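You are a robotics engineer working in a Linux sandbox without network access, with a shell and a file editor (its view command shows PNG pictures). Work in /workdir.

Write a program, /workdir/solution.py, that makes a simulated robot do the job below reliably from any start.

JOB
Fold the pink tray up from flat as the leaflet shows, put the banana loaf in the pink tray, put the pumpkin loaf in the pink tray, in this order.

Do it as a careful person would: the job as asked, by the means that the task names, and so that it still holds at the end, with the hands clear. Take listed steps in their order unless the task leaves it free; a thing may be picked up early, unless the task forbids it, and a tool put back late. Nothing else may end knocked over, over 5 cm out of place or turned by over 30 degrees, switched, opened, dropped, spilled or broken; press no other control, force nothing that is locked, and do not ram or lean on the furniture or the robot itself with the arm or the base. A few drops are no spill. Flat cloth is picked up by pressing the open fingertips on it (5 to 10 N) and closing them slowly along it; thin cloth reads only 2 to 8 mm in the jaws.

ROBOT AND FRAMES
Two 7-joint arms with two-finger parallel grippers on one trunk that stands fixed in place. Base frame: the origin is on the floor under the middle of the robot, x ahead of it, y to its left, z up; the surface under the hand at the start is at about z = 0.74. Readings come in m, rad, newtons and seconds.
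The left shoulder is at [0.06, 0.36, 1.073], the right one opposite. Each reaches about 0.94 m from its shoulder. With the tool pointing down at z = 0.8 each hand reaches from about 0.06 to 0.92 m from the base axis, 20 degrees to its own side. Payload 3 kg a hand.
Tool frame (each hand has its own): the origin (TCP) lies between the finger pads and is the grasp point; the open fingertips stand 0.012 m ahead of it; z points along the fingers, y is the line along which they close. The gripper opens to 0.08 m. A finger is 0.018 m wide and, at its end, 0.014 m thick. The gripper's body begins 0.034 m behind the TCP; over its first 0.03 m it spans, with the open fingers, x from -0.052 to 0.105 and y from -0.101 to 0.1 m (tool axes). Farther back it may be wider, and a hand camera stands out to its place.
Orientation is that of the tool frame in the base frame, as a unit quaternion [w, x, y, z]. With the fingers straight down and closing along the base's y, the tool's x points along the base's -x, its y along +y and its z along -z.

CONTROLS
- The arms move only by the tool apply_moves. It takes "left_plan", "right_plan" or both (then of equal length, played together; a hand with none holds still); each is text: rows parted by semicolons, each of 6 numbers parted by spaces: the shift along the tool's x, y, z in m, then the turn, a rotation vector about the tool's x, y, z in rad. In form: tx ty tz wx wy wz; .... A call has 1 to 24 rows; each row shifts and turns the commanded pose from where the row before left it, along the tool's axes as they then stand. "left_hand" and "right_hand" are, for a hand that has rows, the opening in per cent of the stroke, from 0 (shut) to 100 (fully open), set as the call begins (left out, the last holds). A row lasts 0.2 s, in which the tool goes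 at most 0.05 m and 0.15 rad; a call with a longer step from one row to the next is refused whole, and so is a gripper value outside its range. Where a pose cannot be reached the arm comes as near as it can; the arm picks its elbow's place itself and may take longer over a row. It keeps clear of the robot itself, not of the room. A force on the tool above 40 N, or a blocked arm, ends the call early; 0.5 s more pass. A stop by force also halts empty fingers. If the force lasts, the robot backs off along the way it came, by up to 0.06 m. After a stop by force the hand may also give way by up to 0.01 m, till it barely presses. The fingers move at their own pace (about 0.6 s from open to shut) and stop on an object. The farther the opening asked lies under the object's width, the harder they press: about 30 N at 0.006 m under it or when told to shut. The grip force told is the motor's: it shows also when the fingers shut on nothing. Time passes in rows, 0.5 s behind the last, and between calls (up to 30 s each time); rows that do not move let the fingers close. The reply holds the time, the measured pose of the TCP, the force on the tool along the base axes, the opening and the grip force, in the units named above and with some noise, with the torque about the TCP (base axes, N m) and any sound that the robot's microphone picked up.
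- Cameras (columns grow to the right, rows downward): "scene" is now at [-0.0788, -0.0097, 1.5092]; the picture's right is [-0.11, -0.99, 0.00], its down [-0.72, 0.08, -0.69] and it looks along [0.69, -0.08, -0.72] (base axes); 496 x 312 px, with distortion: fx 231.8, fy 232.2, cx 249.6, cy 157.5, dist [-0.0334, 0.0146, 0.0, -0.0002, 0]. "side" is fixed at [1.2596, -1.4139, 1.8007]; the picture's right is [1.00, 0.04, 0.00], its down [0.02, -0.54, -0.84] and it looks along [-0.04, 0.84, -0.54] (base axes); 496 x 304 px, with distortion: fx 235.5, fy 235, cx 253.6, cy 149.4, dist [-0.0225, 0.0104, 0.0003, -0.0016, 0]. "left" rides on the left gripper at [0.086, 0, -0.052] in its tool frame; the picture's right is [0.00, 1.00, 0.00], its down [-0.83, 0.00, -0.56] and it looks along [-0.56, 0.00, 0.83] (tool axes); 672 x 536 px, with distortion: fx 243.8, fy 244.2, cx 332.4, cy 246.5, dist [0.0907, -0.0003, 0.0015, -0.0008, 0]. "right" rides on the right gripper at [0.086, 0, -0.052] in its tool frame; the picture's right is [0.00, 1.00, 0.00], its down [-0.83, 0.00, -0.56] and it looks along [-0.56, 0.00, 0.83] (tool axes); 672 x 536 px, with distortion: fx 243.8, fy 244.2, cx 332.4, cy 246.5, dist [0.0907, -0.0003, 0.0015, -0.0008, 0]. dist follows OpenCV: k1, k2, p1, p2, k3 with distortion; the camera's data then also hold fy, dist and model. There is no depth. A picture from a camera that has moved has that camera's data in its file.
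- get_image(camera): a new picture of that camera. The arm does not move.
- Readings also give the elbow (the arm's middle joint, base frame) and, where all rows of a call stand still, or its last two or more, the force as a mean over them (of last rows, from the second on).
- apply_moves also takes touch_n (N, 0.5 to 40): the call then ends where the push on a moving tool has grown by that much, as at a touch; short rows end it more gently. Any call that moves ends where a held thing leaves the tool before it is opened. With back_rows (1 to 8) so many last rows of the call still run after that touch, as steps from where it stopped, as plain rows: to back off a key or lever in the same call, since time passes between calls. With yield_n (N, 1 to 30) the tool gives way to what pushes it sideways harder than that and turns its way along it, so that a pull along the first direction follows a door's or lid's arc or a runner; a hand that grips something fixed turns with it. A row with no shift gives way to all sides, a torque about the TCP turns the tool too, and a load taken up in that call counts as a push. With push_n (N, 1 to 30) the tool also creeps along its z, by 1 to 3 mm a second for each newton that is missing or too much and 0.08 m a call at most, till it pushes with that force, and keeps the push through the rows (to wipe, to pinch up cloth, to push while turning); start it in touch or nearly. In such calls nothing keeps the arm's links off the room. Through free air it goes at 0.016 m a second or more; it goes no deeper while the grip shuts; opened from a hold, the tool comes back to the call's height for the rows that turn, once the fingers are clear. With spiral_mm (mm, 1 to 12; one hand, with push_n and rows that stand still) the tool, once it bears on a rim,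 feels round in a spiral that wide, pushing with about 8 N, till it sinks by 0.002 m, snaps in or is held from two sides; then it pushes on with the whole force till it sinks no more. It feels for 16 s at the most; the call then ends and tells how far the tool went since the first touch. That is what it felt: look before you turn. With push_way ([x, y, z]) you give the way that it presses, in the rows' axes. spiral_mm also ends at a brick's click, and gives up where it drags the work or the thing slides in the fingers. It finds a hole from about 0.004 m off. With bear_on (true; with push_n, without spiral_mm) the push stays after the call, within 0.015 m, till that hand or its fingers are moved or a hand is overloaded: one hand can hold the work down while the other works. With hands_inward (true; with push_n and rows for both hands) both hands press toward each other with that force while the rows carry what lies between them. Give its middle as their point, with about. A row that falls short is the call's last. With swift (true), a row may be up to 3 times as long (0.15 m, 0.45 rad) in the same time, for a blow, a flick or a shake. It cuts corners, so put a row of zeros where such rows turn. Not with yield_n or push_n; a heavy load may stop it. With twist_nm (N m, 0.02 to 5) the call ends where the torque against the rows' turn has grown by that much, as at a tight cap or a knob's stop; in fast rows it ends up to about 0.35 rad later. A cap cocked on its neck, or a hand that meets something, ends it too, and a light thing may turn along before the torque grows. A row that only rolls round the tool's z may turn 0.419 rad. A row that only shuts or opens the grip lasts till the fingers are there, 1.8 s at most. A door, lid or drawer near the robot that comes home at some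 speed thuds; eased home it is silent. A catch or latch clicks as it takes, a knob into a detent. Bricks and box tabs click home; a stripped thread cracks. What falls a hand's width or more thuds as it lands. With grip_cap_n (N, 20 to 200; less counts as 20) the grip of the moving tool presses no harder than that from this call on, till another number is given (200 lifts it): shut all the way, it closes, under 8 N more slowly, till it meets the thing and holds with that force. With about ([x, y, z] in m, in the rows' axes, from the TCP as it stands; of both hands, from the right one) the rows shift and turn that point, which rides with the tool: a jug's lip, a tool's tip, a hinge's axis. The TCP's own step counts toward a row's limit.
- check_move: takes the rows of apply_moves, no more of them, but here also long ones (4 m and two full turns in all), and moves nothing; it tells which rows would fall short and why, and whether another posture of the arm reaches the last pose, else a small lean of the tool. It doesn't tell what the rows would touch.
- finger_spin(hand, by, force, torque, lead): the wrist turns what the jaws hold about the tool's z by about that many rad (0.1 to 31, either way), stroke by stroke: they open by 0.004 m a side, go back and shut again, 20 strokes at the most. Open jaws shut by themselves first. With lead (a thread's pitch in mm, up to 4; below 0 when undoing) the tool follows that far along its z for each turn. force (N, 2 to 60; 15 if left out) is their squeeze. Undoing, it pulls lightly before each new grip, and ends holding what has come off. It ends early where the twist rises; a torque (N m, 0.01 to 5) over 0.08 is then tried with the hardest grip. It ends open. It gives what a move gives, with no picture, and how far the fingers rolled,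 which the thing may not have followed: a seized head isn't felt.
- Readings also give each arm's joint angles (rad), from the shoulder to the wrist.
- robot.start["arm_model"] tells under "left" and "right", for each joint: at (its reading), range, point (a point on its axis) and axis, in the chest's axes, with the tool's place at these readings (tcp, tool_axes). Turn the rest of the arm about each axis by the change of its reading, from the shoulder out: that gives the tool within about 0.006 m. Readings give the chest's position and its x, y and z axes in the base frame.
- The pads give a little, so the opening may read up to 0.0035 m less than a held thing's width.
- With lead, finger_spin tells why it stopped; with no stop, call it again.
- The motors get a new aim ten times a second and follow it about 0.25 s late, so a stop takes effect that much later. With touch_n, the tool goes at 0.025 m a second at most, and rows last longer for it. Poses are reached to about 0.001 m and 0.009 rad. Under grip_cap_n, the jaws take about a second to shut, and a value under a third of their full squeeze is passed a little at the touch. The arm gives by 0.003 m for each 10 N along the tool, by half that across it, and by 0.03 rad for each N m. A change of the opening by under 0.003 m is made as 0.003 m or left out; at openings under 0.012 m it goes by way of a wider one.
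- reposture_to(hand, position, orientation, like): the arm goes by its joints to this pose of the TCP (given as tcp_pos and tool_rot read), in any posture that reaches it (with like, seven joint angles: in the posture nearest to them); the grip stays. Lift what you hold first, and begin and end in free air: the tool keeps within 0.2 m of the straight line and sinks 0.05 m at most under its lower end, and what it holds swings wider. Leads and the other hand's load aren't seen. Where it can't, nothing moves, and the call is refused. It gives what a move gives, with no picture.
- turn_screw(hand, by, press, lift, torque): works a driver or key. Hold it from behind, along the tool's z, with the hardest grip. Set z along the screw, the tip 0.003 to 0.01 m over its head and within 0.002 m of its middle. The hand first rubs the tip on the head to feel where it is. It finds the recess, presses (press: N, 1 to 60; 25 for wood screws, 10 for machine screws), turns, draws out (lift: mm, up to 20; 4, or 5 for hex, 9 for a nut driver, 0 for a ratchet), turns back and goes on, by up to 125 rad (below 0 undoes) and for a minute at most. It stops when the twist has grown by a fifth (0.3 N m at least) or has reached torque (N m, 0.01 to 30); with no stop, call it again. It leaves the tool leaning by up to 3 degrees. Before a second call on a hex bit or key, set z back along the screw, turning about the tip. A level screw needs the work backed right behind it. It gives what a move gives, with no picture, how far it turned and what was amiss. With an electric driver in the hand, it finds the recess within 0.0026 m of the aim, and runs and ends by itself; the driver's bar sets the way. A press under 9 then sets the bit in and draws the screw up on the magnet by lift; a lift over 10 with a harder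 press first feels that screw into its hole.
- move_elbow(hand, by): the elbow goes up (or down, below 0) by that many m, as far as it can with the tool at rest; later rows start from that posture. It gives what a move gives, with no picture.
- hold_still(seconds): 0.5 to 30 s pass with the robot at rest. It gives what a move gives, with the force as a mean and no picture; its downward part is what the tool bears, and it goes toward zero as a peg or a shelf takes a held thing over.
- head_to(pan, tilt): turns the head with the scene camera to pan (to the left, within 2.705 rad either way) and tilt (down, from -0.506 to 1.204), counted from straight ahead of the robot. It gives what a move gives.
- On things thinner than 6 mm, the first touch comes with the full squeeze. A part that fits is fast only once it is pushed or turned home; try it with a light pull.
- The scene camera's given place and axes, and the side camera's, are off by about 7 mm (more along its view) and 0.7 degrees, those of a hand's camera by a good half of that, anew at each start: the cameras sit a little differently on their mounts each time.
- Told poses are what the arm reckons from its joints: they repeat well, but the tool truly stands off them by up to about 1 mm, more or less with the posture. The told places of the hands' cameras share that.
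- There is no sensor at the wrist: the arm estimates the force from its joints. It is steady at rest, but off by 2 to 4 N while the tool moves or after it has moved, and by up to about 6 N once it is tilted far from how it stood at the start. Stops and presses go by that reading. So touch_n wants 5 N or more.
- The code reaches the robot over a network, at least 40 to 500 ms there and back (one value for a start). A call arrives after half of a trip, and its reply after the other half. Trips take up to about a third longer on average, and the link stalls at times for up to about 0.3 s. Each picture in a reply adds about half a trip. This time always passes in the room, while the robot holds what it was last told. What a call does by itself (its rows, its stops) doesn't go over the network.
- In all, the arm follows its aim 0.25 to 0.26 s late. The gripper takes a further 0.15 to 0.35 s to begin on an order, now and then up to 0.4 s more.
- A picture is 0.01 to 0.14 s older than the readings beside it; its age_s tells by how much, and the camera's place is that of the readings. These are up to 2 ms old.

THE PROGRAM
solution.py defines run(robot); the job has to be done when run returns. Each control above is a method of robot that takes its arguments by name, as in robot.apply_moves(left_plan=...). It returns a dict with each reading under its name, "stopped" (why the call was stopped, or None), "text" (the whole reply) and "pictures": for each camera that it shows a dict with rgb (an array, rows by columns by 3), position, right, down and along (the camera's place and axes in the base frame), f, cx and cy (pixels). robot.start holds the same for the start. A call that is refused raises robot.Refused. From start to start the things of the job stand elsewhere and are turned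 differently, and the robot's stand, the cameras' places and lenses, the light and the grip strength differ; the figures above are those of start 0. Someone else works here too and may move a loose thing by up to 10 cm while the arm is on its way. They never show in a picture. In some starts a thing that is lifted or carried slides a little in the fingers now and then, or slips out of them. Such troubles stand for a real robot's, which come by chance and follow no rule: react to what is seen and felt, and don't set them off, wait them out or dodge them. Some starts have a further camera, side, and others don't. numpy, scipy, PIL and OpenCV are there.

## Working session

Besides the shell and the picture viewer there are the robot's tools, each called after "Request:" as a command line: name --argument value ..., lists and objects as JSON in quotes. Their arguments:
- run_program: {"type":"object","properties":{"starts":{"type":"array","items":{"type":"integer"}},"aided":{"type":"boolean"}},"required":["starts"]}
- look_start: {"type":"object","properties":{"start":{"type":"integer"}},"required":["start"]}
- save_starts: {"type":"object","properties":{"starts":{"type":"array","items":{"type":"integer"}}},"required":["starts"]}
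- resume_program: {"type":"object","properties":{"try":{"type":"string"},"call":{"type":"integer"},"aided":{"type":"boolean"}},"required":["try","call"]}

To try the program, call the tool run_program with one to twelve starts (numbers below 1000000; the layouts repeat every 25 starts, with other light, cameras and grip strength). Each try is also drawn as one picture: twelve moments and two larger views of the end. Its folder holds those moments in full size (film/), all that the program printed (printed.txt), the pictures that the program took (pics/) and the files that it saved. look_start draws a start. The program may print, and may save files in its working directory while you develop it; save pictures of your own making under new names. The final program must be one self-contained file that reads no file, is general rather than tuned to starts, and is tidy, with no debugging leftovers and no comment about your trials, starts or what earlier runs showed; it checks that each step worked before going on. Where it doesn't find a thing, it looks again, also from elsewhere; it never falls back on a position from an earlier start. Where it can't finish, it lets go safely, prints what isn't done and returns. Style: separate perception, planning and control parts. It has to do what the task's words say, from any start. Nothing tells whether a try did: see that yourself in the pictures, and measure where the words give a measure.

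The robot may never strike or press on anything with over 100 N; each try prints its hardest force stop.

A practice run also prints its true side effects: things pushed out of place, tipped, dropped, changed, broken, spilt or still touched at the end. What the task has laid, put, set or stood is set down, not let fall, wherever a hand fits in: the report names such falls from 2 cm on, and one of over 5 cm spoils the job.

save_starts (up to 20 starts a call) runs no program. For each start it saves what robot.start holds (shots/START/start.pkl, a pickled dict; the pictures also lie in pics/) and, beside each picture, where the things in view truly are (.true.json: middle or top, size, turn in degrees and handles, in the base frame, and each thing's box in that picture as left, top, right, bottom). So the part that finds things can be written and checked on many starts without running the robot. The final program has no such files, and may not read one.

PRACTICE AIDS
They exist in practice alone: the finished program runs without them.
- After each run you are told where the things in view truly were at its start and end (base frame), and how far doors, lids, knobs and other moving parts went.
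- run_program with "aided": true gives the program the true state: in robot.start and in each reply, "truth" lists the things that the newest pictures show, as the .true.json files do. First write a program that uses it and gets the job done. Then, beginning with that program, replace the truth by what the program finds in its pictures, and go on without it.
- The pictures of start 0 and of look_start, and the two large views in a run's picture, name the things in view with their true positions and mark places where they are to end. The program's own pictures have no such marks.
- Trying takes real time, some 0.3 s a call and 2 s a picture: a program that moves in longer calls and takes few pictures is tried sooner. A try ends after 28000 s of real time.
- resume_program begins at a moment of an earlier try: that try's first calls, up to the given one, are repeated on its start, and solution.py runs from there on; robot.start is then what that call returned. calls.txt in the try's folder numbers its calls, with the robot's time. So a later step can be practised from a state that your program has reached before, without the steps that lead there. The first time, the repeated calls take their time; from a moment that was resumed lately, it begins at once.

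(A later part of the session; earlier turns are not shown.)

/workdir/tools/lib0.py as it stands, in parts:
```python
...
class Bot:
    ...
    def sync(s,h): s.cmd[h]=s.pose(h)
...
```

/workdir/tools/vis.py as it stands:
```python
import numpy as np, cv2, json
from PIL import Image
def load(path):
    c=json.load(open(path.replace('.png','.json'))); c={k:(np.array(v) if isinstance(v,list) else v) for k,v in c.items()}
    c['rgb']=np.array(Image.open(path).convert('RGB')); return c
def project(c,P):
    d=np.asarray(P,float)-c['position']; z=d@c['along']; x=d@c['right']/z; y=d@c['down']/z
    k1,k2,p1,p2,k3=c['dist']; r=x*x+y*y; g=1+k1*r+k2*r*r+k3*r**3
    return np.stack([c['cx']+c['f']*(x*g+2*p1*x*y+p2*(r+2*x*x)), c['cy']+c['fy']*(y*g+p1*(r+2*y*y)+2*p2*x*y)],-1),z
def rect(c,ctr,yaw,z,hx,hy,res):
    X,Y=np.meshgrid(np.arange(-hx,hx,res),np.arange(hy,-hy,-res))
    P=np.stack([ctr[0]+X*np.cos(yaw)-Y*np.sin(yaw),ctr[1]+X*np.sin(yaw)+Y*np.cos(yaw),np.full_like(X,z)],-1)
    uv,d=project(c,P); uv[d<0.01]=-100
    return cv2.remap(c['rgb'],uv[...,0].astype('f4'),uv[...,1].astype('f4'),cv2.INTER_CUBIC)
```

Request:
resume_program --try "010_start0" --call 53 --aided true

```text
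start 0: the program ran to its end; ended at 239 s after 55 calls; force stops 0; side effects: sale tray is still touched; sale tray left inner is still touched; picture: runs/011_start0/film.png
truly, at the start (base frame, m): pink tray middle [0.682, 0.131, 0.741], turned -91.0 degrees; banana loaf middle [0.662, -0.221, 0.771], turned 102.0 degrees; pink tray inside top [0.686, 0.131, 0.743], turned -91.0 degrees; pumpkin loaf middle [0.572, -0.239, 0.771], turned 102.0 degrees; loaf board middle [0.617, -0.23, 0.744], turned 102.0 degrees; pink tray left front ear middle [0.58, 0.248, 0.741], turned to 0.0 degrees (shut 90.0, open 0.0); pink tray left outer wall middle [0.684, 0.241, 0.741], turned to 0.0 degrees (shut 90.0, open 0.0); pink tray left wall top middle [0.684, 0.271, 0.741], turned to 0.0 degrees (shut 90.0, open 0.0); pink tray left inner wall middle [0.685, 0.3, 0.741], turned to 0.0 degrees (shut 90.0, open 0.0); pink tray front wall middle [0.577, 0.132, 0.741], turned to 0.0 degrees (shut 90.0, open 0.0); pink tray left back ear middle [0.788, 0.245, 0.741], turned to 0.0 degrees (shut 90.0, open 0.0); pink tray right front ear middle [0.577, 0.017, 0.741], turned to 0.0 degrees (shut 90.0, open 0.0); pink tray back wall middle [0.788, 0.129, 0.741], turned to -0.0 degrees (shut 90.0, open 0.0); pink tray right inner wall middle [0.68, -0.038, 0.741], turned to 0.0 degrees (shut 90.0, open 0.0); pink tray right outer wall middle [0.681, 0.021, 0.741], turned to 0.0 degrees (shut 90.0, open 0.0); pink tray right wall top middle [0.681, -0.009, 0.741], turned to 0.0 degrees (shut 90.0, open 0.0)
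truly, at the end (base frame, m): pink tray middle [0.715, 0.134, 0.741], turned -81.0 degrees; banana loaf middle [0.662, -0.221, 0.771], turned 102.0 degrees; pink tray inside top [0.719, 0.134, 0.743], turned -81.0 degrees; pumpkin loaf middle [0.572, -0.239, 0.771], turned 102.0 degrees; pink tray left outer wall middle [0.698, 0.242, 0.741], turned to -0.0 degrees (shut 90.0, open 0.0); pink tray left wall top middle [0.693, 0.272, 0.741], turned to -0.0 degrees (shut 90.0, open 0.0); pink tray left inner wall middle [0.688, 0.301, 0.741], turned to 0.0 degrees (shut 90.0, open 0.0); pink tray right front ear middle [0.638, 0.01, 0.768], turned to -32.7 degrees (shut 90.0, open 0.0); pink tray front wall middle [0.639, 0.122, 0.768], turned to 95.1 degrees (shut 90.0, open 0.0); pink tray left front ear middle [0.599, 0.223, 0.769], turned to -41.7 degrees (shut 90.0, open 0.0); pink tray left back ear middle [0.8, 0.264, 0.742], turned to 0.5 degrees (shut 90.0, open 0.0); pink tray right outer wall middle [0.732, 0.025, 0.742], turned to 0.2 degrees (shut 90.0, open 0.0); pink tray right wall top middle [0.737, -0.004, 0.742], turned to -0.0 degrees (shut 90.0, open 0.0); pink tray back wall middle [0.819, 0.151, 0.742], turned to 0.0 degrees (shut 90.0, open 0.0); pink tray right inner wall middle [0.742, -0.033, 0.742], turned to -0.0 degrees (shut 90.0, open 0.0); pink tray right back ear middle [0.836, 0.036, 0.742], turned to 0.1 degrees (shut 90.0, open 0.0)
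truly, parts that move: pink tray left front ear turns from 90 (shut) to 0 (open) degrees: 0 at the start, -73.4 to 0 on the way, -41.7 at the end; pink tray left outer wall turns from 90 (shut) to 0 (open) degrees: 0 at the start, 0 to 0.5 on the way, -0 at the end; pink tray left wall top turns from 90 (shut) to 0 (open) degrees: 0 at the start, -0.1 to 0 on the way, -0 at the end; pink tray left inner wall turns from 90 (shut) to 0 (open) degrees: 0 at the start, 0 to 0.1 on the way, 0 at the end; pink tray front wall turns from 90 (shut) to 0 (open) degrees: 0 at the start, 0 to 159.2 on the way, 95.1 at the end; pink tray left back ear turns from 90 (shut) to 0 (open) degrees: 0 at the start, 0 to 0.6 on the way, 0.5 at the end; pink tray right front ear turns from 90 (shut) to 0 (open) degrees: 0 at the start, -72.5 to 0.1 on the way, -32.7 at the end; pink tray back wall turns from 90 (shut) to 0 (open) degrees: -0 at the start, -0 to -0 on the way, 0 at the end
hold t=96.3 l p=[0.6941 0.254  0.7551] err=[ 1.  -0.2  7.7] rerr=0.002 F=[-5.9  2.2 15.2] op=0.0800 
(-135.6 50.1|1.0 -0.2|34.8 0) (-136.1 18.9|-0.0 -1.2|34.8 0) (-119.5 25.6|4.6 1.6|38.9 0) (-111.0 33.8|4.2 1.2|52.7 0) (-98.4 38.9|3.0 1.3|68.8 0) (-87.9 42.0|3.4 0.7|80.9 0) (-77.0 42.7|3.8 1.8|94.0 0) (-93.1 39.4|0.6 -1.3|75.0 0) (-107.6 30.5|0.7 0.1|57.7 0) (-125.8 20.2|-0.2 -1.3|46.6 0)
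  ANG rel fw=46.6 [0.704, 0.132, 0.741] -85.0 0
(-107.9 31.3|3.1 1.0|57.2 0) (-93.2 39.1|0.8 -1.9|75.3 0) (-77.0 41.4|3.3 -1.1|93.5 1) (-67.9 38.8|3.6 -1.2|107.4 0) (-58.1 34.6|4.1 -0.3|123.2 0) (-76.2 41.9|0.7 -1.3|94.5 1) (-93.1 39.8|1.2 -1.3|74.8 0) (-125.0 19.6|-0.4 0.1|63.1 0)
  ANG rel fw=63.1 lbe=0.6 [0.705, 0.131, 0.741] -85.0 0
(-99.5 36.0|0.2 -1.0|67.6 0) (-75.8 40.9|1.2 -3.1|95.1 0) (-56.9 34.2|3.3 1.3|124.8 0) (-51.6 28.8|5.0 4.3|137.4 0) (-47.0 25.2|7.6 11.3|144.4 0) (-56.9 34.0|2.4 -1.3|125.8 0) (-75.4 41.3|0.4 -0.7|96.7 0) (-92.4 38.7|-0.3 -1.0|79.0 0) (-124.6 19.6|-0.6 -0.7|79.0 0)
  ANG rel fw=79.0 lfe=-7.1 lbe=0.6 rfe=-4.0 [0.709, 0.133, 0.741] -83.0 0
(-92.4 39.3|0.2 -0.6|79.0 0) (-75.5 41.4|1.6 -2.1|96.6 0) (-57.5 34.2|2.6 -0.4|125.6 0) (-46.7 25.0|7.3 11.0|145.0 0) (-43.4 19.3|5.1 14.3|154.3 0) (-44.8 22.8|4.3 1.2|148.9 0) (-56.7 34.7|0.5 -0.9|125.5 0) (-75.5 41.5|-0.0 -0.3|97.9 0) (-92.6 39.1|-0.6 -0.7|86.5 0) (-124.9 19.7|-0.8 -0.3|86.5 0)
  ANG rel fw=86.5 lfe=-27.8 lbe=0.6 rfe=-20.5 [0.714, 0.134, 0.741] -81.0 0
(-92.2 39.0|0.1 -0.3|86.5 0) (-75.5 41.3|0.8 -2.0|98.0 0) (-57.2 34.2|2.2 -1.0|126.9 0) (-44.7 23.5|6.8 7.0|149.6 0) (-40.7 17.1|6.1 11.0|159.0 0) (-40.4 16.7|5.0 10.3|159.2 0) (-44.1 23.5|1.5 1.6|148.9 0) (-56.4 35.0|1.2 -1.1|126.3 0) (-75.1 42.0|0.6 0.1|98.7 0) (-92.0 39.0|-0.8 -0.4|95.2 0) (-124.2 20.1|-0.8 -0.3|95.2 0)
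  ANG rel fw=95.2 lfe=-41.7 lbe=0.6 rfe=-32.7 [0.715, 0.134, 0.741] -81.0 0
  ANG 20s fw=95.1 lfe=-41.7 rfe=-32.7 [0.715, 0.134, 0.741] -81.0 0
```

```bash
cd /workdir
cat > tools/kin.py <<'EOF'
import numpy as np, pickle
from scipy.spatial.transform import Rotation as Rot
from scipy.spatial import cKDTree
np.set_printoptions(precision=3, suppress=True, linewidth=160)
M=pickle.load(open('/workdir/shots/0/start.pkl','rb'))['arm_model']
CH=np.array([0,0,1.073])
def rv(v): return Rot.from_rotvec(v).as_matrix()
def rz(a): return rv([0,0,a])
DOWN=np.diag([-1.,1.,-1.])
def fk(h,q):
    m=M[h]; R=np.eye(3); t=CH.copy(); P=[];A=[]
    for i in range(7):
        p=R@np.array(m['point'][i])+t; a=R@np.array(m['axis'][i]); P.append(p);A.append(a)
        r=rv(a/np.linalg.norm(a)*(q[i]-m['at'][i])); R=r@R; t=r@(t-p)+p
    return R@np.array(m['tcp'])+t, R@np.array(m['tool_axes']).T, np.array(P), np.array(A)
def ik(h,q,p,R,it=60):
    q=np.array(q,float); lim=np.array(M[h]['range'])
    for k in range(it):
        a,B,P,A=fk(h,q); e=np.r_[p-a,0.3*Rot.from_matrix(R@B.T).as_rotvec()]
        if np.linalg.norm(e)<2e-4: break
        J=np.r_[np.cross(A,a-P).T,0.3*A.T]
        free=np.ones(7)
        for _ in range(2):
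            Jf=J*free; d=Jf.T@np.linalg.solve(Jf@Jf.T+1e-4*np.eye(6),e)
            free=free*~(((q+d<lim[:,0])|(q+d>lim[:,1])))
        d*=min(1,0.2/(np.abs(d).max()+1e-9)); q=np.clip(q+d,lim[:,0],lim[:,1])
    return q,np.linalg.norm(e)
def follow(h,q,poses,step=0.03):
    out=[]
    for p,R in poses:
        a,B,_,_=fk(h,q); d=Rot.from_matrix(B.T@R).as_rotvec(); n=max(1,int(max(np.linalg.norm(p-a)/step,np.linalg.norm(d)/0.15)))
        for i in range(1,n+1): q,e=ik(h,q,a+(p-a)*i/n,B@rv(d*i/n))
        out.append((q,e))
    return out
def boxpts(lo,hi,s=0.008):
    g=[np.linspace(a,b,max(2,int((b-a)/s)+1)) for a,b in zip(lo,hi)]
    G=np.stack(np.meshgrid(*g,indexing='ij'),-1).reshape(-1,3)
    return G[(np.isclose(G,lo)|np.isclose(G,hi)).any(1)]
HAND=np.r_[boxpts([-.022,-.092,-.045],[.022,.092,-.034]),boxpts([-.03,-.102,-.125],[.03,.102,-.045]),boxpts([-.052,-.013,-.08],[-.03,.013,-.04]),boxpts([.07,-.018,-.075],[.105,.018,-.037]),boxpts([.03,-.01,-.1],[.08,.01,-.06])]
def handpts(p,R,op=0.08):
    f=[boxpts([-.009,op/2,-.008],[.009,op/2+.014,.012],.005),boxpts([-.0105,op/2,-.034],[.0105,op/2+.026,-.016],.005)]
    f=np.concatenate(f); return np.r_[HAND,f,f*[1,-1,1]]@R.T+p
def spheres(h,q):
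    a,B,P,A=fk(h,q); S=[]
    def cap(u,v,r):
        for s in np.linspace(0,1,max(2,int(np.linalg.norm(u-v)/0.02))): S.append(np.r_[u+(v-u)*s,r])
    cap(P[1],P[3],0.075); cap(P[3],P[4],0.065); cap(P[4]-0.03*A[5],P[4]+0.03*A[5],0.07)
    cap(a-B[:,2]*0.15,a-B[:,2]*0.25,0.05)
    return np.array(S)
def clearance(ql,qr,ol=0.08,orr=0.08):
    a,B,_,_=fk('left',ql); c,D,_,_=fk('right',qr); L=handpts(a,B,ol); R=handpts(c,D,orr); SL=spheres('left',ql); SR=spheres('right',qr)
    tl,tr=cKDTree(L),cKDTree(R)
    hh=tl.query(R)[0].min(); ha=min((tl.query(SR[:,:3])[0]-SR[:,3]).min(),(tr.query(SL[:,:3])[0]-SL[:,3]).min())
    aa=(np.linalg.norm(SL[:,None,:3]-SR[None,:,:3],axis=2)-SL[:,None,3]-SR[None,:,3]).min()
    return np.array([hh,ha,aa])
def tool(camdeg,tilt=(0,0,0)): return rv(np.radians(tilt))@rz(np.radians(camdeg)-np.pi)@DOWN
FR=rz(-np.pi/2)
def at(c,pt,R,local=(0,0,0)): return np.array([c[0],c[1],0.74])+FR@(np.array(pt,float)-R@np.array(local,float)), FR@R
Q0={h:np.array(M[h]['at']) for h in M}
EOF
cat > tools/k1.py <<'EOF'
import sys; sys.path.insert(0,'/workdir/tools')
from kin import *
# calibration against observed limits
c=(0.6835,0.1305); tip=[0,0,.012]
ql=follow('left',Q0['left'],[at(c,[-0.065,0.03,0.003],tool(180),tip)])[-1][0]
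for name,pt,R,op in(('side(hit)',[0.066,-0.133,0.03],tool(-90),0),('outer ok',[0.066,-0.156,0.0],tool(0),0)):
    qr=follow('right',Q0['right'],[at(c,pt,R,tip)])[-1][0]; print(name,clearance(ql,qr,0.08,op))
ql=follow('left',Q0['left'],[at(c,[-0.07,0.075,0.003],tool(180),tip)])[-1][0]
qr=follow('right',Q0['right'],[at(c,[0.07,-0.06,0.03],tool(0),tip)])[-1][0]; print('limit',clearance(ql,qr,0.08,0))
ql=follow('left',Q0['left'],[at(c,[-0.125,0.005,0.003],tool(90),tip)])[-1][0]
qr=follow('right',Q0['right'],[at(c,[0.075,-0.055,0.017],tool(0),tip)])[-1][0]; print('ok',clearance(ql,qr,0.08,0))
for edge,y in((0.44,0.0),(0.44,0.15),(0.44,0.3),(0.54,0.05),(0.54,0.3)):
  for cam in (180,):
    c=(edge+0.09,y); poses=[]
    for a in(90,60,45,35,25,45,90,130):
        t=np.radians(a); poses.append(at(c,[0,-0.079-0.04*np.cos(t),0.04*np.sin(t)],tool(cam,(90-a,0,0))))
    r=follow('left',Q0['left'],poses); print(edge,y,cam,np.array([e for q,e in r]),r[3][0],r[-1][0])
EOF
python3 tools/k1.py; python3 - <<'EOF'
import sys; sys.path.insert(0,'/workdir/tools')
from vis import *
c=load('/workdir/runs/002_start0/pics/015_left.png')
for x in (0.48,0.485,0.49,0.495,0.5,0.505): print(x,project(c,[x,0.16,0.74])[0])
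EOF
```

```text
side(hit) [0.031 0.007 0.035]
outer ok [0.071 0.068 0.047]
limit [0.061 0.056 0.03 ]
ok [ 0.014 -0.039 -0.   ]
0.44 0.0 180 [0. 0. 0. 0. 0. 0. 0. 0.] [ 2.239  1.46  -1.218  2.397 -0.941 -0.328  1.052] [ 0.146  0.892  0.516  1.684 -0.017  1.238 -0.948]
0.44 0.15 180 [0.    0.    0.03  0.03  0.009 0.031 0.    0.   ] [ 2.213  1.425 -0.979  2.787 -0.088 -0.517  0.316] [-0.004  0.694  0.391  1.975 -0.001  1.171 -1.182]
0.44 0.3 180 [0.    0.046 0.106 0.104 0.087 0.131 0.    0.   ] [ 2.277  1.509 -0.769  2.932  0.105 -0.474  0.374] [-0.3    0.625  0.406  2.104 -0.169  1.165 -1.325]
0.54 0.05 180 [0.    0.    0.    0.    0.    0.    0.062 0.23 ] [ 1.346  0.735 -0.628  2.177 -2.22   0.441  1.57 ] [ 0.247  0.919  0.209  1.685 -2.862 -0.541  1.786]
0.54 0.3 180 [0.    0.    0.071 0.103 0.092 0.124 0.    0.   ] [ 1.623  1.278 -1.002  2.666 -0.018 -0.574 -0.199] [-0.257  0.845  0.403  1.679 -0.219  1.381 -1.32 ]
0.48 [330.10020469 248.13154351]
0.485 [330.19520184 260.57560331]
0.49 [330.28208009 272.20537459]
0.495 [330.36189562 283.11110553]
0.5 [330.43552748 293.36882539]
0.505 [330.50371281 303.04315623]
```

```bash
cd /workdir; ls; ls tools runs shots; cat tools/lib0.py; cat tools/vis.py
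```

```text
pics
runs
shots
solution.py
start0
tmp
tools
runs:
002_start0
003_start0
004_start0
005_start0
006_start0
007_start0
008_start0
009_start0
010_start0
011_start0

shots:
0
1
10
11
12
2
3
4
5
6
7
8
9

tools:
e1.py
e2.py
e3.py
k1.py
kin.py
lib0.py
mk.sh
vis.py
import numpy as np, cv2, time, pickle
from scipy.spatial.transform import Rotation as Rot
np.set_printoptions(precision=4, suppress=True, linewidth=160)

def qmat(q): return Rot.from_quat([q[1],q[2],q[3],q[0]]).as_matrix()
def rv(v): return Rot.from_rotvec(v).as_matrix()
def rz(a): return rv([0,0,a])
DOWN=np.diag([-1.,1.,-1.])
class Bot:
    def __init__(s,robot):
        s.r=robot; s.last=robot.start; s.T={}; s.cmd={}; s.n=0
        s.note(robot.start)
        for h in('left','right'): s.cmd[h]=s.pose(h)
    def note(s,rep):
        if 'time_s' in rep:
            s.last=rep
            for l in rep['text'].split('\n'):
                if not l.startswith(('time_s','left_','right_','chest','head pan','left joints allow','right joints allow','stopped in row','stops so far')): print('   NOTE',l[:300])
        t=rep.get('truth')
        if t is not None:
            if isinstance(t,dict): t=t.get('things',[])
            for x in t: s.T[x['name']]=x
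    def pose(s,h): return np.array(s.last[h+'_tcp_pos']),qmat(s.last[h+'_tool_rot'])
    def force(s,h): return np.array(s.last[h+'_force'])
    def sync(s,h): s.cmd[h]=s.pose(h)
    def go(s,left=None,right=None,v=0.04,w=0.13,lo=None,ro=None,still=0,say=None,check=False,**kw):
        W={h:(x if isinstance(x,list) else [x]) for h,x in(('left',left),('right',right)) if x is not None}
        K=max(len(x) for x in W.values())
        cur={h:s.cmd[h] for h in W}; seq={h:[] for h in W}
        for k in range(K):
            tg={h:W[h][min(k,len(W[h])-1)] for h in W}
            tg={h:(np.array(tg[h][0],float),tg[h][1]) for h in W}
            dr={h:Rot.from_matrix(cur[h][1].T@tg[h][1]).as_rotvec() for h in W}
            n=max(1,int(np.ceil(max(max(np.linalg.norm(tg[h][0]-cur[h][0])/v,np.linalg.norm(dr[h])/w) for h in W)-1e-6)))
            for h in W:
                for i in range(1,n+1): seq[h].append((cur[h][0]+(tg[h][0]-cur[h][0])*i/n,cur[h][1]@rv(dr[h]*i/n)))
                cur[h]=tg[h]
        for h in W: seq[h]+= [seq[h][-1]]*still
        N=len(next(iter(seq.values())))
        for a in range(0,N,24):
            args=dict(kw)
            for h in W:
                rows=[];p,R=s.cmd[h]
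                for q,Q in seq[h][a:a+24]:
                    rows.append(' '.join('%.6f'%x for x in np.r_[R.T@(q-p),Rot.from_matrix(R.T@Q).as_rotvec()])); p,R=q,Q
                args[h+'_plan']='; '.join(rows); s.cmd[h]=(p,R)
                o=lo if h=='left' else ro
                if o is not None: args[h+'_hand']=o/0.08*100
            if check:
                c=s.r.check_move(**{k:x for k,x in args.items() if k.endswith('_plan')})
                if 'short' in c['text'] and 'no row' not in c['text'].lower(): print('CHECK',c['text'][:400]); raise SystemExit
            rep=s.r.apply_moves(**args); s.note(rep); s.n+=1
            if 'out of reach' in rep['text']: raise SystemExit
            if rep['stopped']:
                if 'as much as was asked' not in rep['stopped']: print('   STOP',rep['stopped'][:160])
                for h in W: s.sync(h)
                break
        if say is not None: s.say(say,list(W))
        return rep
    def say(s,tag,hs=('left','right')):
        for h in hs:
            p,R=s.pose(h); e=Rot.from_matrix(R@s.cmd[h][1].T).as_rotvec()
            print('%s t=%.1f %s p=%s err=%s rerr=%.3f F=%s op=%.4f'%(tag,s.last['time_s'],h[0],p,np.round((p-s.cmd[h][0])*1e3,1),np.linalg.norm(e),np.round(s.force(h),1),s.last[h+'_opening']), s.last.get('sound',''))
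    def pic(s,c):
        rep=s.r.get_image(camera=c); s.note(rep); return rep['pictures'][c]
    def angles(s,tag=''):
        o=[]
        for n in ['front wall','back wall','left front ear','left back ear','right front ear','right back ear','left outer wall','left wall top','left inner wall','right outer wall','right wall top','right inner wall']:
            t=s.T.get('pink tray '+n); 
            if not t or abs(t['now'])>0.5: o.append('%s=%s'%(''.join(x[0] for x in n.split()),t['now'] if t else '?'))
        t=s.T['pink tray']; print('  ANG',tag,' '.join(o),t['centre'],t['yaw'],t['tilt'])

class Frame:
    def __init__(s,c,yaw,z=0.74):
        s.c=np.array([c[0],c[1],z]); s.R=rz(yaw); s.yaw=yaw
    def P(s,p,R): return s.c+s.R@np.array(p,float), s.R@R
    def inv(s,p): return s.R.T@(np.array(p)-s.c)
def tray_frame(b):
    t=b.T['pink tray']; y=t['yaw']
    if y>0: y-=180
    return Frame(t['centre'],np.radians(y))
def tool(camdeg,tilt=(0,0,0)):
    """down-pointing tool whose camera side faces camdeg in the tray frame; tilt: rotvec in tray frame, degrees"""
    return rv(np.radians(tilt))@rz(np.radians(camdeg)-np.pi)@DOWN
def at(F,pt,R,local):
    return F.P(np.array(pt,float)-R@np.array(local,float),R)
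import numpy as np, cv2, json
from PIL import Image
def load(path):
    c=json.load(open(path.replace('.png','.json'))); c={k:(np.array(v) if isinstance(v,list) else v) for k,v in c.items()}
    c['rgb']=np.array(Image.open(path).convert('RGB')); return c
def project(c,P):
    d=np.asarray(P,float)-c['position']; z=d@c['along']; x=d@c['right']/z; y=d@c['down']/z
    k1,k2,p1,p2,k3=c['dist']; r=x*x+y*y; g=1+k1*r+k2*r*r+k3*r**3
    return np.stack([c['cx']+c['f']*(x*g+2*p1*x*y+p2*(r+2*x*x)), c['cy']+c['fy']*(y*g+p1*(r+2*y*y)+2*p2*x*y)],-1),z
def rect(c,ctr,yaw,z,hx,hy,res):
    X,Y=np.meshgrid(np.arange(-hx,hx,res),np.arange(hy,-hy,-res))
    P=np.stack([ctr[0]+X*np.cos(yaw)-Y*np.sin(yaw),ctr[1]+X*np.sin(yaw)+Y*np.cos(yaw),np.full_like(X,z)],-1)
    uv,d=project(c,P); uv[d<0.01]=-100
    return cv2.remap(c['rgb'],uv[...,0].astype('f4'),uv[...,1].astype('f4'),cv2.INTER_CUBIC)
```

```bash
cd /workdir; cat tools/kin.py; cat tools/e2.py; cat tools/e3.py; cat tools/k1.py
```

```text
import numpy as np, pickle
from scipy.spatial.transform import Rotation as Rot
from scipy.spatial import cKDTree
np.set_printoptions(precision=3, suppress=True, linewidth=160)
M=pickle.load(open('/workdir/shots/0/start.pkl','rb'))['arm_model']
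CH=np.array([0,0,1.073])
def rv(v): return Rot.from_rotvec(v).as_matrix()
def rz(a): return rv([0,0,a])
DOWN=np.diag([-1.,1.,-1.])
def fk(h,q):
    m=M[h]; R=np.eye(3); t=CH.copy(); P=[];A=[]
    for i in range(7):
        p=R@np.array(m['point'][i])+t; a=R@np.array(m['axis'][i]); P.append(p);A.append(a)
        r=rv(a/np.linalg.norm(a)*(q[i]-m['at'][i])); R=r@R; t=r@(t-p)+p
    return R@np.array(m['tcp'])+t, R@np.array(m['tool_axes']).T, np.array(P), np.array(A)
def ik(h,q,p,R,it=60):
    q=np.array(q,float); lim=np.array(M[h]['range'])
    for k in range(it):
        a,B,P,A=fk(h,q); e=np.r_[p-a,0.3*Rot.from_matrix(R@B.T).as_rotvec()]
        if np.linalg.norm(e)<2e-4: break
        J=np.r_[np.cross(A,a-P).T,0.3*A.T]
        free=np.ones(7)
        for _ in range(2):
            Jf=J*free; d=Jf.T@np.linalg.solve(Jf@Jf.T+1e-4*np.eye(6),e)
            free=free*~(((q+d<lim[:,0])|(q+d>lim[:,1])))
        d*=min(1,0.2/(np.abs(d).max()+1e-9)); q=np.clip(q+d,lim[:,0],lim[:,1])
    return q,np.linalg.norm(e)
def follow(h,q,poses,step=0.03):
    out=[]
    for p,R in poses:
        a,B,_,_=fk(h,q); d=Rot.from_matrix(B.T@R).as_rotvec(); n=max(1,int(max(np.linalg.norm(p-a)/step,np.linalg.norm(d)/0.15)))
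        for i in range(1,n+1): q,e=ik(h,q,a+(p-a)*i/n,B@rv(d*i/n))
        out.append((q,e))
    return out
def boxpts(lo,hi,s=0.008):
    g=[np.linspace(a,b,max(2,int((b-a)/s)+1)) for a,b in zip(lo,hi)]
    G=np.stack(np.meshgrid(*g,indexing='ij'),-1).reshape(-1,3)
    return G[(np.isclose(G,lo)|np.isclose(G,hi)).any(1)]
HAND=np.r_[boxpts([-.022,-.092,-.045],[.022,.092,-.034]),boxpts([-.03,-.102,-.125],[.03,.102,-.045]),boxpts([-.052,-.013,-.08],[-.03,.013,-.04]),boxpts([.07,-.018,-.075],[.105,.018,-.037]),boxpts([.03,-.01,-.1],[.08,.01,-.06])]
def handpts(p,R,op=0.08):
    f=[boxpts([-.009,op/2,-.008],[.009,op/2+.014,.012],.005),boxpts([-.0105,op/2,-.034],[.0105,op/2+.026,-.016],.005)]
    f=np.concatenate(f); return np.r_[HAND,f,f*[1,-1,1]]@R.T+p
def spheres(h,q):
    a,B,P,A=fk(h,q); S=[]
    def cap(u,v,r):
        for s in np.linspace(0,1,max(2,int(np.linalg.norm(u-v)/0.02))): S.append(np.r_[u+(v-u)*s,r])
    cap(P[1],P[3],0.075); cap(P[3],P[4],0.065); cap(P[4]-0.03*A[5],P[4]+0.03*A[5],0.07)
    cap(a-B[:,2]*0.15,a-B[:,2]*0.25,0.05)
    return np.array(S)
def clearance(ql,qr,ol=0.08,orr=0.08):
    a,B,_,_=fk('left',ql); c,D,_,_=fk('right',qr); L=handpts(a,B,ol); R=handpts(c,D,orr); SL=spheres('left',ql); SR=spheres('right',qr)
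    tl,tr=cKDTree(L),cKDTree(R)
    hh=tl.query(R)[0].min(); ha=min((tl.query(SR[:,:3])[0]-SR[:,3]).min(),(tr.query(SL[:,:3])[0]-SL[:,3]).min())
    aa=(np.linalg.norm(SL[:,None,:3]-SR[None,:,:3],axis=2)-SL[:,None,3]-SR[None,:,3]).min()
    return np.array([hh,ha,aa])
def tool(camdeg,tilt=(0,0,0)): return rv(np.radians(tilt))@rz(np.radians(camdeg)-np.pi)@DOWN
FR=rz(-np.pi/2)
def at(c,pt,R,local=(0,0,0)): return np.array([c[0],c[1],0.74])+FR@(np.array(pt,float)-R@np.array(local,float)), FR@R
Q0={h:np.array(M[h]['at']) for h in M}
def run(robot):
    try: run2(robot)
    except SystemExit: print('abort')
def run2(robot):
    print(robot.check_move(left_plan='0 0 0.01 0 0 0')); print(robot.check_move(left_plan='0 -0.5 0.0 0 0 0')['text'])
    b=Bot(robot); F=tray_frame(b); tip=[0,0,0.012]
    RL=tool(180,(0,-10,0)); X=0.066
    b.go(left=at(F,[-0.065,0.03,0.1],RL,tip),lo=0.08)
    b.go(left=at(F,[-0.065,0.03,0.012],RL,tip))
    b.go(left=at(F,[-0.065,0.03,-0.004],RL,tip),v=0.002,touch_n=6)
    b.go(left=b.cmd['left'],still=6,push_n=25,bear_on=True,say='hold')
    RR=tool(0); loc=np.array([0,0.014*np.sign(RR[1,1]),0.012]); force=10
    b.go(right=at(F,[X,-0.142,0.08],RR,loc),ro=0)
    b.go(right=at(F,[X,-0.142,0.008],RR,loc))
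    b.go(right=at(F,[X,-0.142,-0.004],RR,loc),v=0.002,touch_n=6)
    p,R=b.pose('right'); z0=F.inv(p+R@loc)[2]
    b.go(right=at(F,[X,-0.131,z0-0.0003],RR,loc),v=0.003)
    way=list((F.R@RR).T@F.R@np.array([0,1,0])); out=[]
    def show():
        p,R=b.pose('right'); q=F.inv(p+R@loc)*1e3; f=b.force('right'); a=b.T['pink tray front wall']['now']
        out.append('(%.1f %.1f|%.1f %.1f|%.1f)'%(q[1],q[2],-f[0],f[2],a)); b.sync('right'); return a,q
    b.go(right=b.cmd['right'],still=5,push_n=force,push_way=way); show()
    for i in range(12):
        p,R=b.cmd['right']
        b.go(right=(p+[0,0,0.003],R),v=0.001,push_n=force,push_way=way); a,q=show()
        if q[2]>5 and a<1.5 or a>32: break
    print(' '.join(out)); b.angles(); b.pic('right')
    if a<20: return
    b.go(right=at(F,[X,-0.145,q[2]/1e3],RR,loc),v=0.004); b.angles('released')
def run(robot):
    try: run2(robot)
    except SystemExit: print('abort')
def run2(robot):
    b=Bot(robot); tip=[0,0,0.012]
    p,R=b.cmd['left']; q,Q=b.cmd['right']; b.go(left=(p+[0,0,0.06],R),right=(q+[-0.03,-0.05,0.03],Q),v=0.01); b.sync('left'); b.pic('right'); F=tray_frame(b)
    RL=tool(90); X=0.075
    b.go(left=at(F,[-0.125,0.005,0.06],RL,tip),lo=0.08)
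    b.go(left=at(F,[-0.125,0.005,0.012],RL,tip))
    b.go(left=at(F,[-0.125,0.005,-0.004],RL,tip),v=0.002,touch_n=6)
    p,R=b.cmd['left']; b.go(left=(p-[0,0,0.008],R),v=0.001,say='hold')
    RR=tool(0); loc=np.array([0,0.014*np.sign(RR[1,1]),0.012]); out=[]
    def show():
        p,R=b.pose('right'); q=tray_frame(b).inv(p+R@loc)*1e3; f=b.force('right'); t=b.T['pink tray']; a=b.T['pink tray front wall']['now']
        out.append('(%.1f %.1f|%.1f %.1f|%.1f %d)'%(q[1],q[2],-f[0],f[2],a,t['tilt'])); return a,q
    def to(Y,z,v=0.004): b.go(right=at(tray_frame(b),[X,Y,z],RR,loc),v=v,still=2); show()
    def arc(*A):
        for a in A:
            a=np.radians(a); to(-0.079-0.04*np.cos(a),0.002+0.04*np.sin(a))
    def rel():
        to(-0.125,0.02); print(' '.join(out)); out.clear(); b.angles('rel')
    to(-0.135,0.05);to(-0.135,0.018)
    arc(35,50,65,80,95); arc(70,45); rel()
    arc(45,70,95,110,125); arc(95,70); rel()
    arc(60,95,125,140,155); arc(125,95,70); rel()
    arc(70,95,125,155,168); arc(150,125,95,70); rel()
    arc(70,95,125,155,168); b.note(robot.hold_still(seconds=20)); show(); arc(150,125,95,70); rel()
    b.note(robot.hold_still(seconds=20)); b.angles('20s')
import sys; sys.path.insert(0,'/workdir/tools')
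from kin import *
# calibration against observed limits
c=(0.6835,0.1305); tip=[0,0,.012]
ql=follow('left',Q0['left'],[at(c,[-0.065,0.03,0.003],tool(180),tip)])[-1][0]
for name,pt,R,op in(('side(hit)',[0.066,-0.133,0.03],tool(-90),0),('outer ok',[0.066,-0.156,0.0],tool(0),0)):
    qr=follow('right',Q0['right'],[at(c,pt,R,tip)])[-1][0]; print(name,clearance(ql,qr,0.08,op))
ql=follow('left',Q0['left'],[at(c,[-0.07,0.075,0.003],tool(180),tip)])[-1][0]
qr=follow('right',Q0['right'],[at(c,[0.07,-0.06,0.03],tool(0),tip)])[-1][0]; print('limit',clearance(ql,qr,0.08,0))
ql=follow('left',Q0['left'],[at(c,[-0.125,0.005,0.003],tool(90),tip)])[-1][0]
qr=follow('right',Q0['right'],[at(c,[0.075,-0.055,0.017],tool(0),tip)])[-1][0]; print('ok',clearance(ql,qr,0.08,0))
for edge,y in((0.44,0.0),(0.44,0.15),(0.44,0.3),(0.54,0.05),(0.54,0.3)):
  for cam in (180,):
    c=(edge+0.09,y); poses=[]
    for a in(90,60,45,35,25,45,90,130):
        t=np.radians(a); poses.append(at(c,[0,-0.079-0.04*np.cos(t),0.04*np.sin(t)],tool(cam,(90-a,0,0))))
    r=follow('left',Q0['left'],poses); print(edge,y,cam,np.array([e for q,e in r]),r[3][0],r[-1][0])
```

View /workdir/start0/pics/000_scene.png

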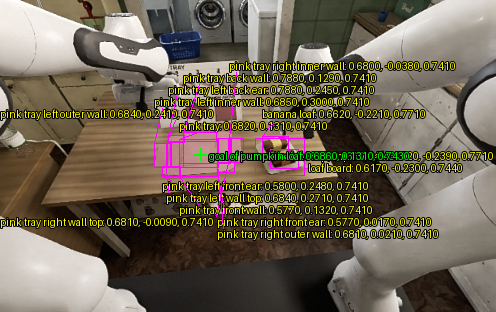

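```bash
cd /workdir; ls pics tmp runs/011_start0 runs/011_start0/pics shots/1 shots/1/pics; cat shots/1/pics/000_scene.true.json | head -c 2500
```

```text
pics:

runs/011_start0:
calls.txt
film
film.png
pics
printed.txt
solution.py

runs/011_start0/pics:
072_right.json
072_right.png

shots/1:
pics
start.pkl

shots/1/pics:
000_left.json
000_left.png
000_left.true.json
000_right.json
000_right.png
000_right.true.json
000_scene.json
000_scene.png
000_scene.true.json
000_side.json
000_side.png
000_side.true.json

tmp:
a.png
b.png
{"time_s": 0.0, "things": [{"name": "pink tray", "centre": [0.711, 0.183, 0.741], "size": [0.166, 0.158, 0.003], "yaw": 95.0, "tilt": 0, "foot_top_z": [0.74, 0.743], "box": [187, 152, 218, 176]}, {"name": "banana loaf", "centre": [0.809, -0.296, 0.771], "size": [0.112, 0.054, 0.046], "yaw": 4.0, "tilt": 0, "foot_top_z": [0.748, 0.794], "box": [277, 134, 292, 149]}, {"name": "pink tray inside", "top": [0.707, 0.183, 0.743], "size": [0.122, 0.131], "yaw": 95.0}, {"name": "pumpkin loaf", "centre": [0.803, -0.205, 0.771], "size": [0.112, 0.054, 0.046], "yaw": 4.0, "tilt": 0, "foot_top_z": [0.748, 0.794], "box": [263, 135, 277, 152]}, {"name": "pink tray right back ear", "centre": [0.597, 0.289, 0.741], "handles": [[0.598, 0.32, 0.741]], "moves": "turns", "axis": [1.0, 0.09, 0.0], "pivot": [0.598, 0.253, 0.741], "now": 0.0, "shut_open": [90.0, 0.0], "box": [172, 176, 187, 185]}, {"name": "pink tray back wall", "centre": [0.606, 0.174, 0.741], "moves": "turns", "axis": [-0.09, 1.0, 0.0], "pivot": [0.633, 0.176, 0.741], "now": -0.0, "shut_open": [90.0, 0.0], "box": [187, 171, 219, 185]}, {"name": "pink tray right outer wall", "centre": [0.701, 0.293, 0.741], "moves": "turns", "axis": [1.0, 0.09, 0.0], "pivot": [0.704, 0.266, 0.741], "now": 0.0, "shut_open":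 [90.0, 0.0], "box": [176, 156, 187, 178]}, {"name": "pink tray right wall top", "centre": [0.699, 0.323, 0.741], "moves": "turns", "axis": [1.0, 0.09, 0.0], "pivot": [0.699, 0.319, 0.741], "now": 0.0, "shut_open": [90.0, 0.0], "box": [174, 158, 178, 178]}, {"name": "pink tray right inner wall", "centre": [0.696, 0.352, 0.741], "handles": [[0.695, 0.37, 0.741]], "moves": "turns", "axis": [1.0, 0.09, 0.0], "pivot": [0.699, 0.326, 0.741], "now": 0.0, "shut_open": [90.0, 0.0], "box": [164, 158, 176, 179]}, {"name": "pink tray left back ear", "centre": [0.618, 0.059, 0.741], "handles": [[0.625, 0.028, 0.741]], "moves": "turns", "axis": [-1.0, -0.09, 0.0], "pivot": [0.613, 0.094, 0.741], "now": 0.0, "shut_open": [90.0, 0.0], "box": [218, 170, 233, 179]}, {"name": "pink tray right front ear", "centre": [0.805, 0.308, 0.741], "handles": [[0.798, 0.339, 0.741]], "moves": "turns", "axis": [1.0, 0.09, 0.0], "pivot": [0.81, 0.272, 0.741], "now": 0.0, "shut_open": [90.0, 0.0], "box": [177, 150, 188, 157]}, {"name": "pink tray left outer wall", "centre": [0.721, 0.074, 0.741], "moves": "turns", "axis": [-1.0, -0.09, 0.0], "pivot": [0.719, 0.1, 0.741], "now": 0.0, "shut_open": [90.0, 0.0], "box": [217, 150, 229, 171]}, {"nam
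```

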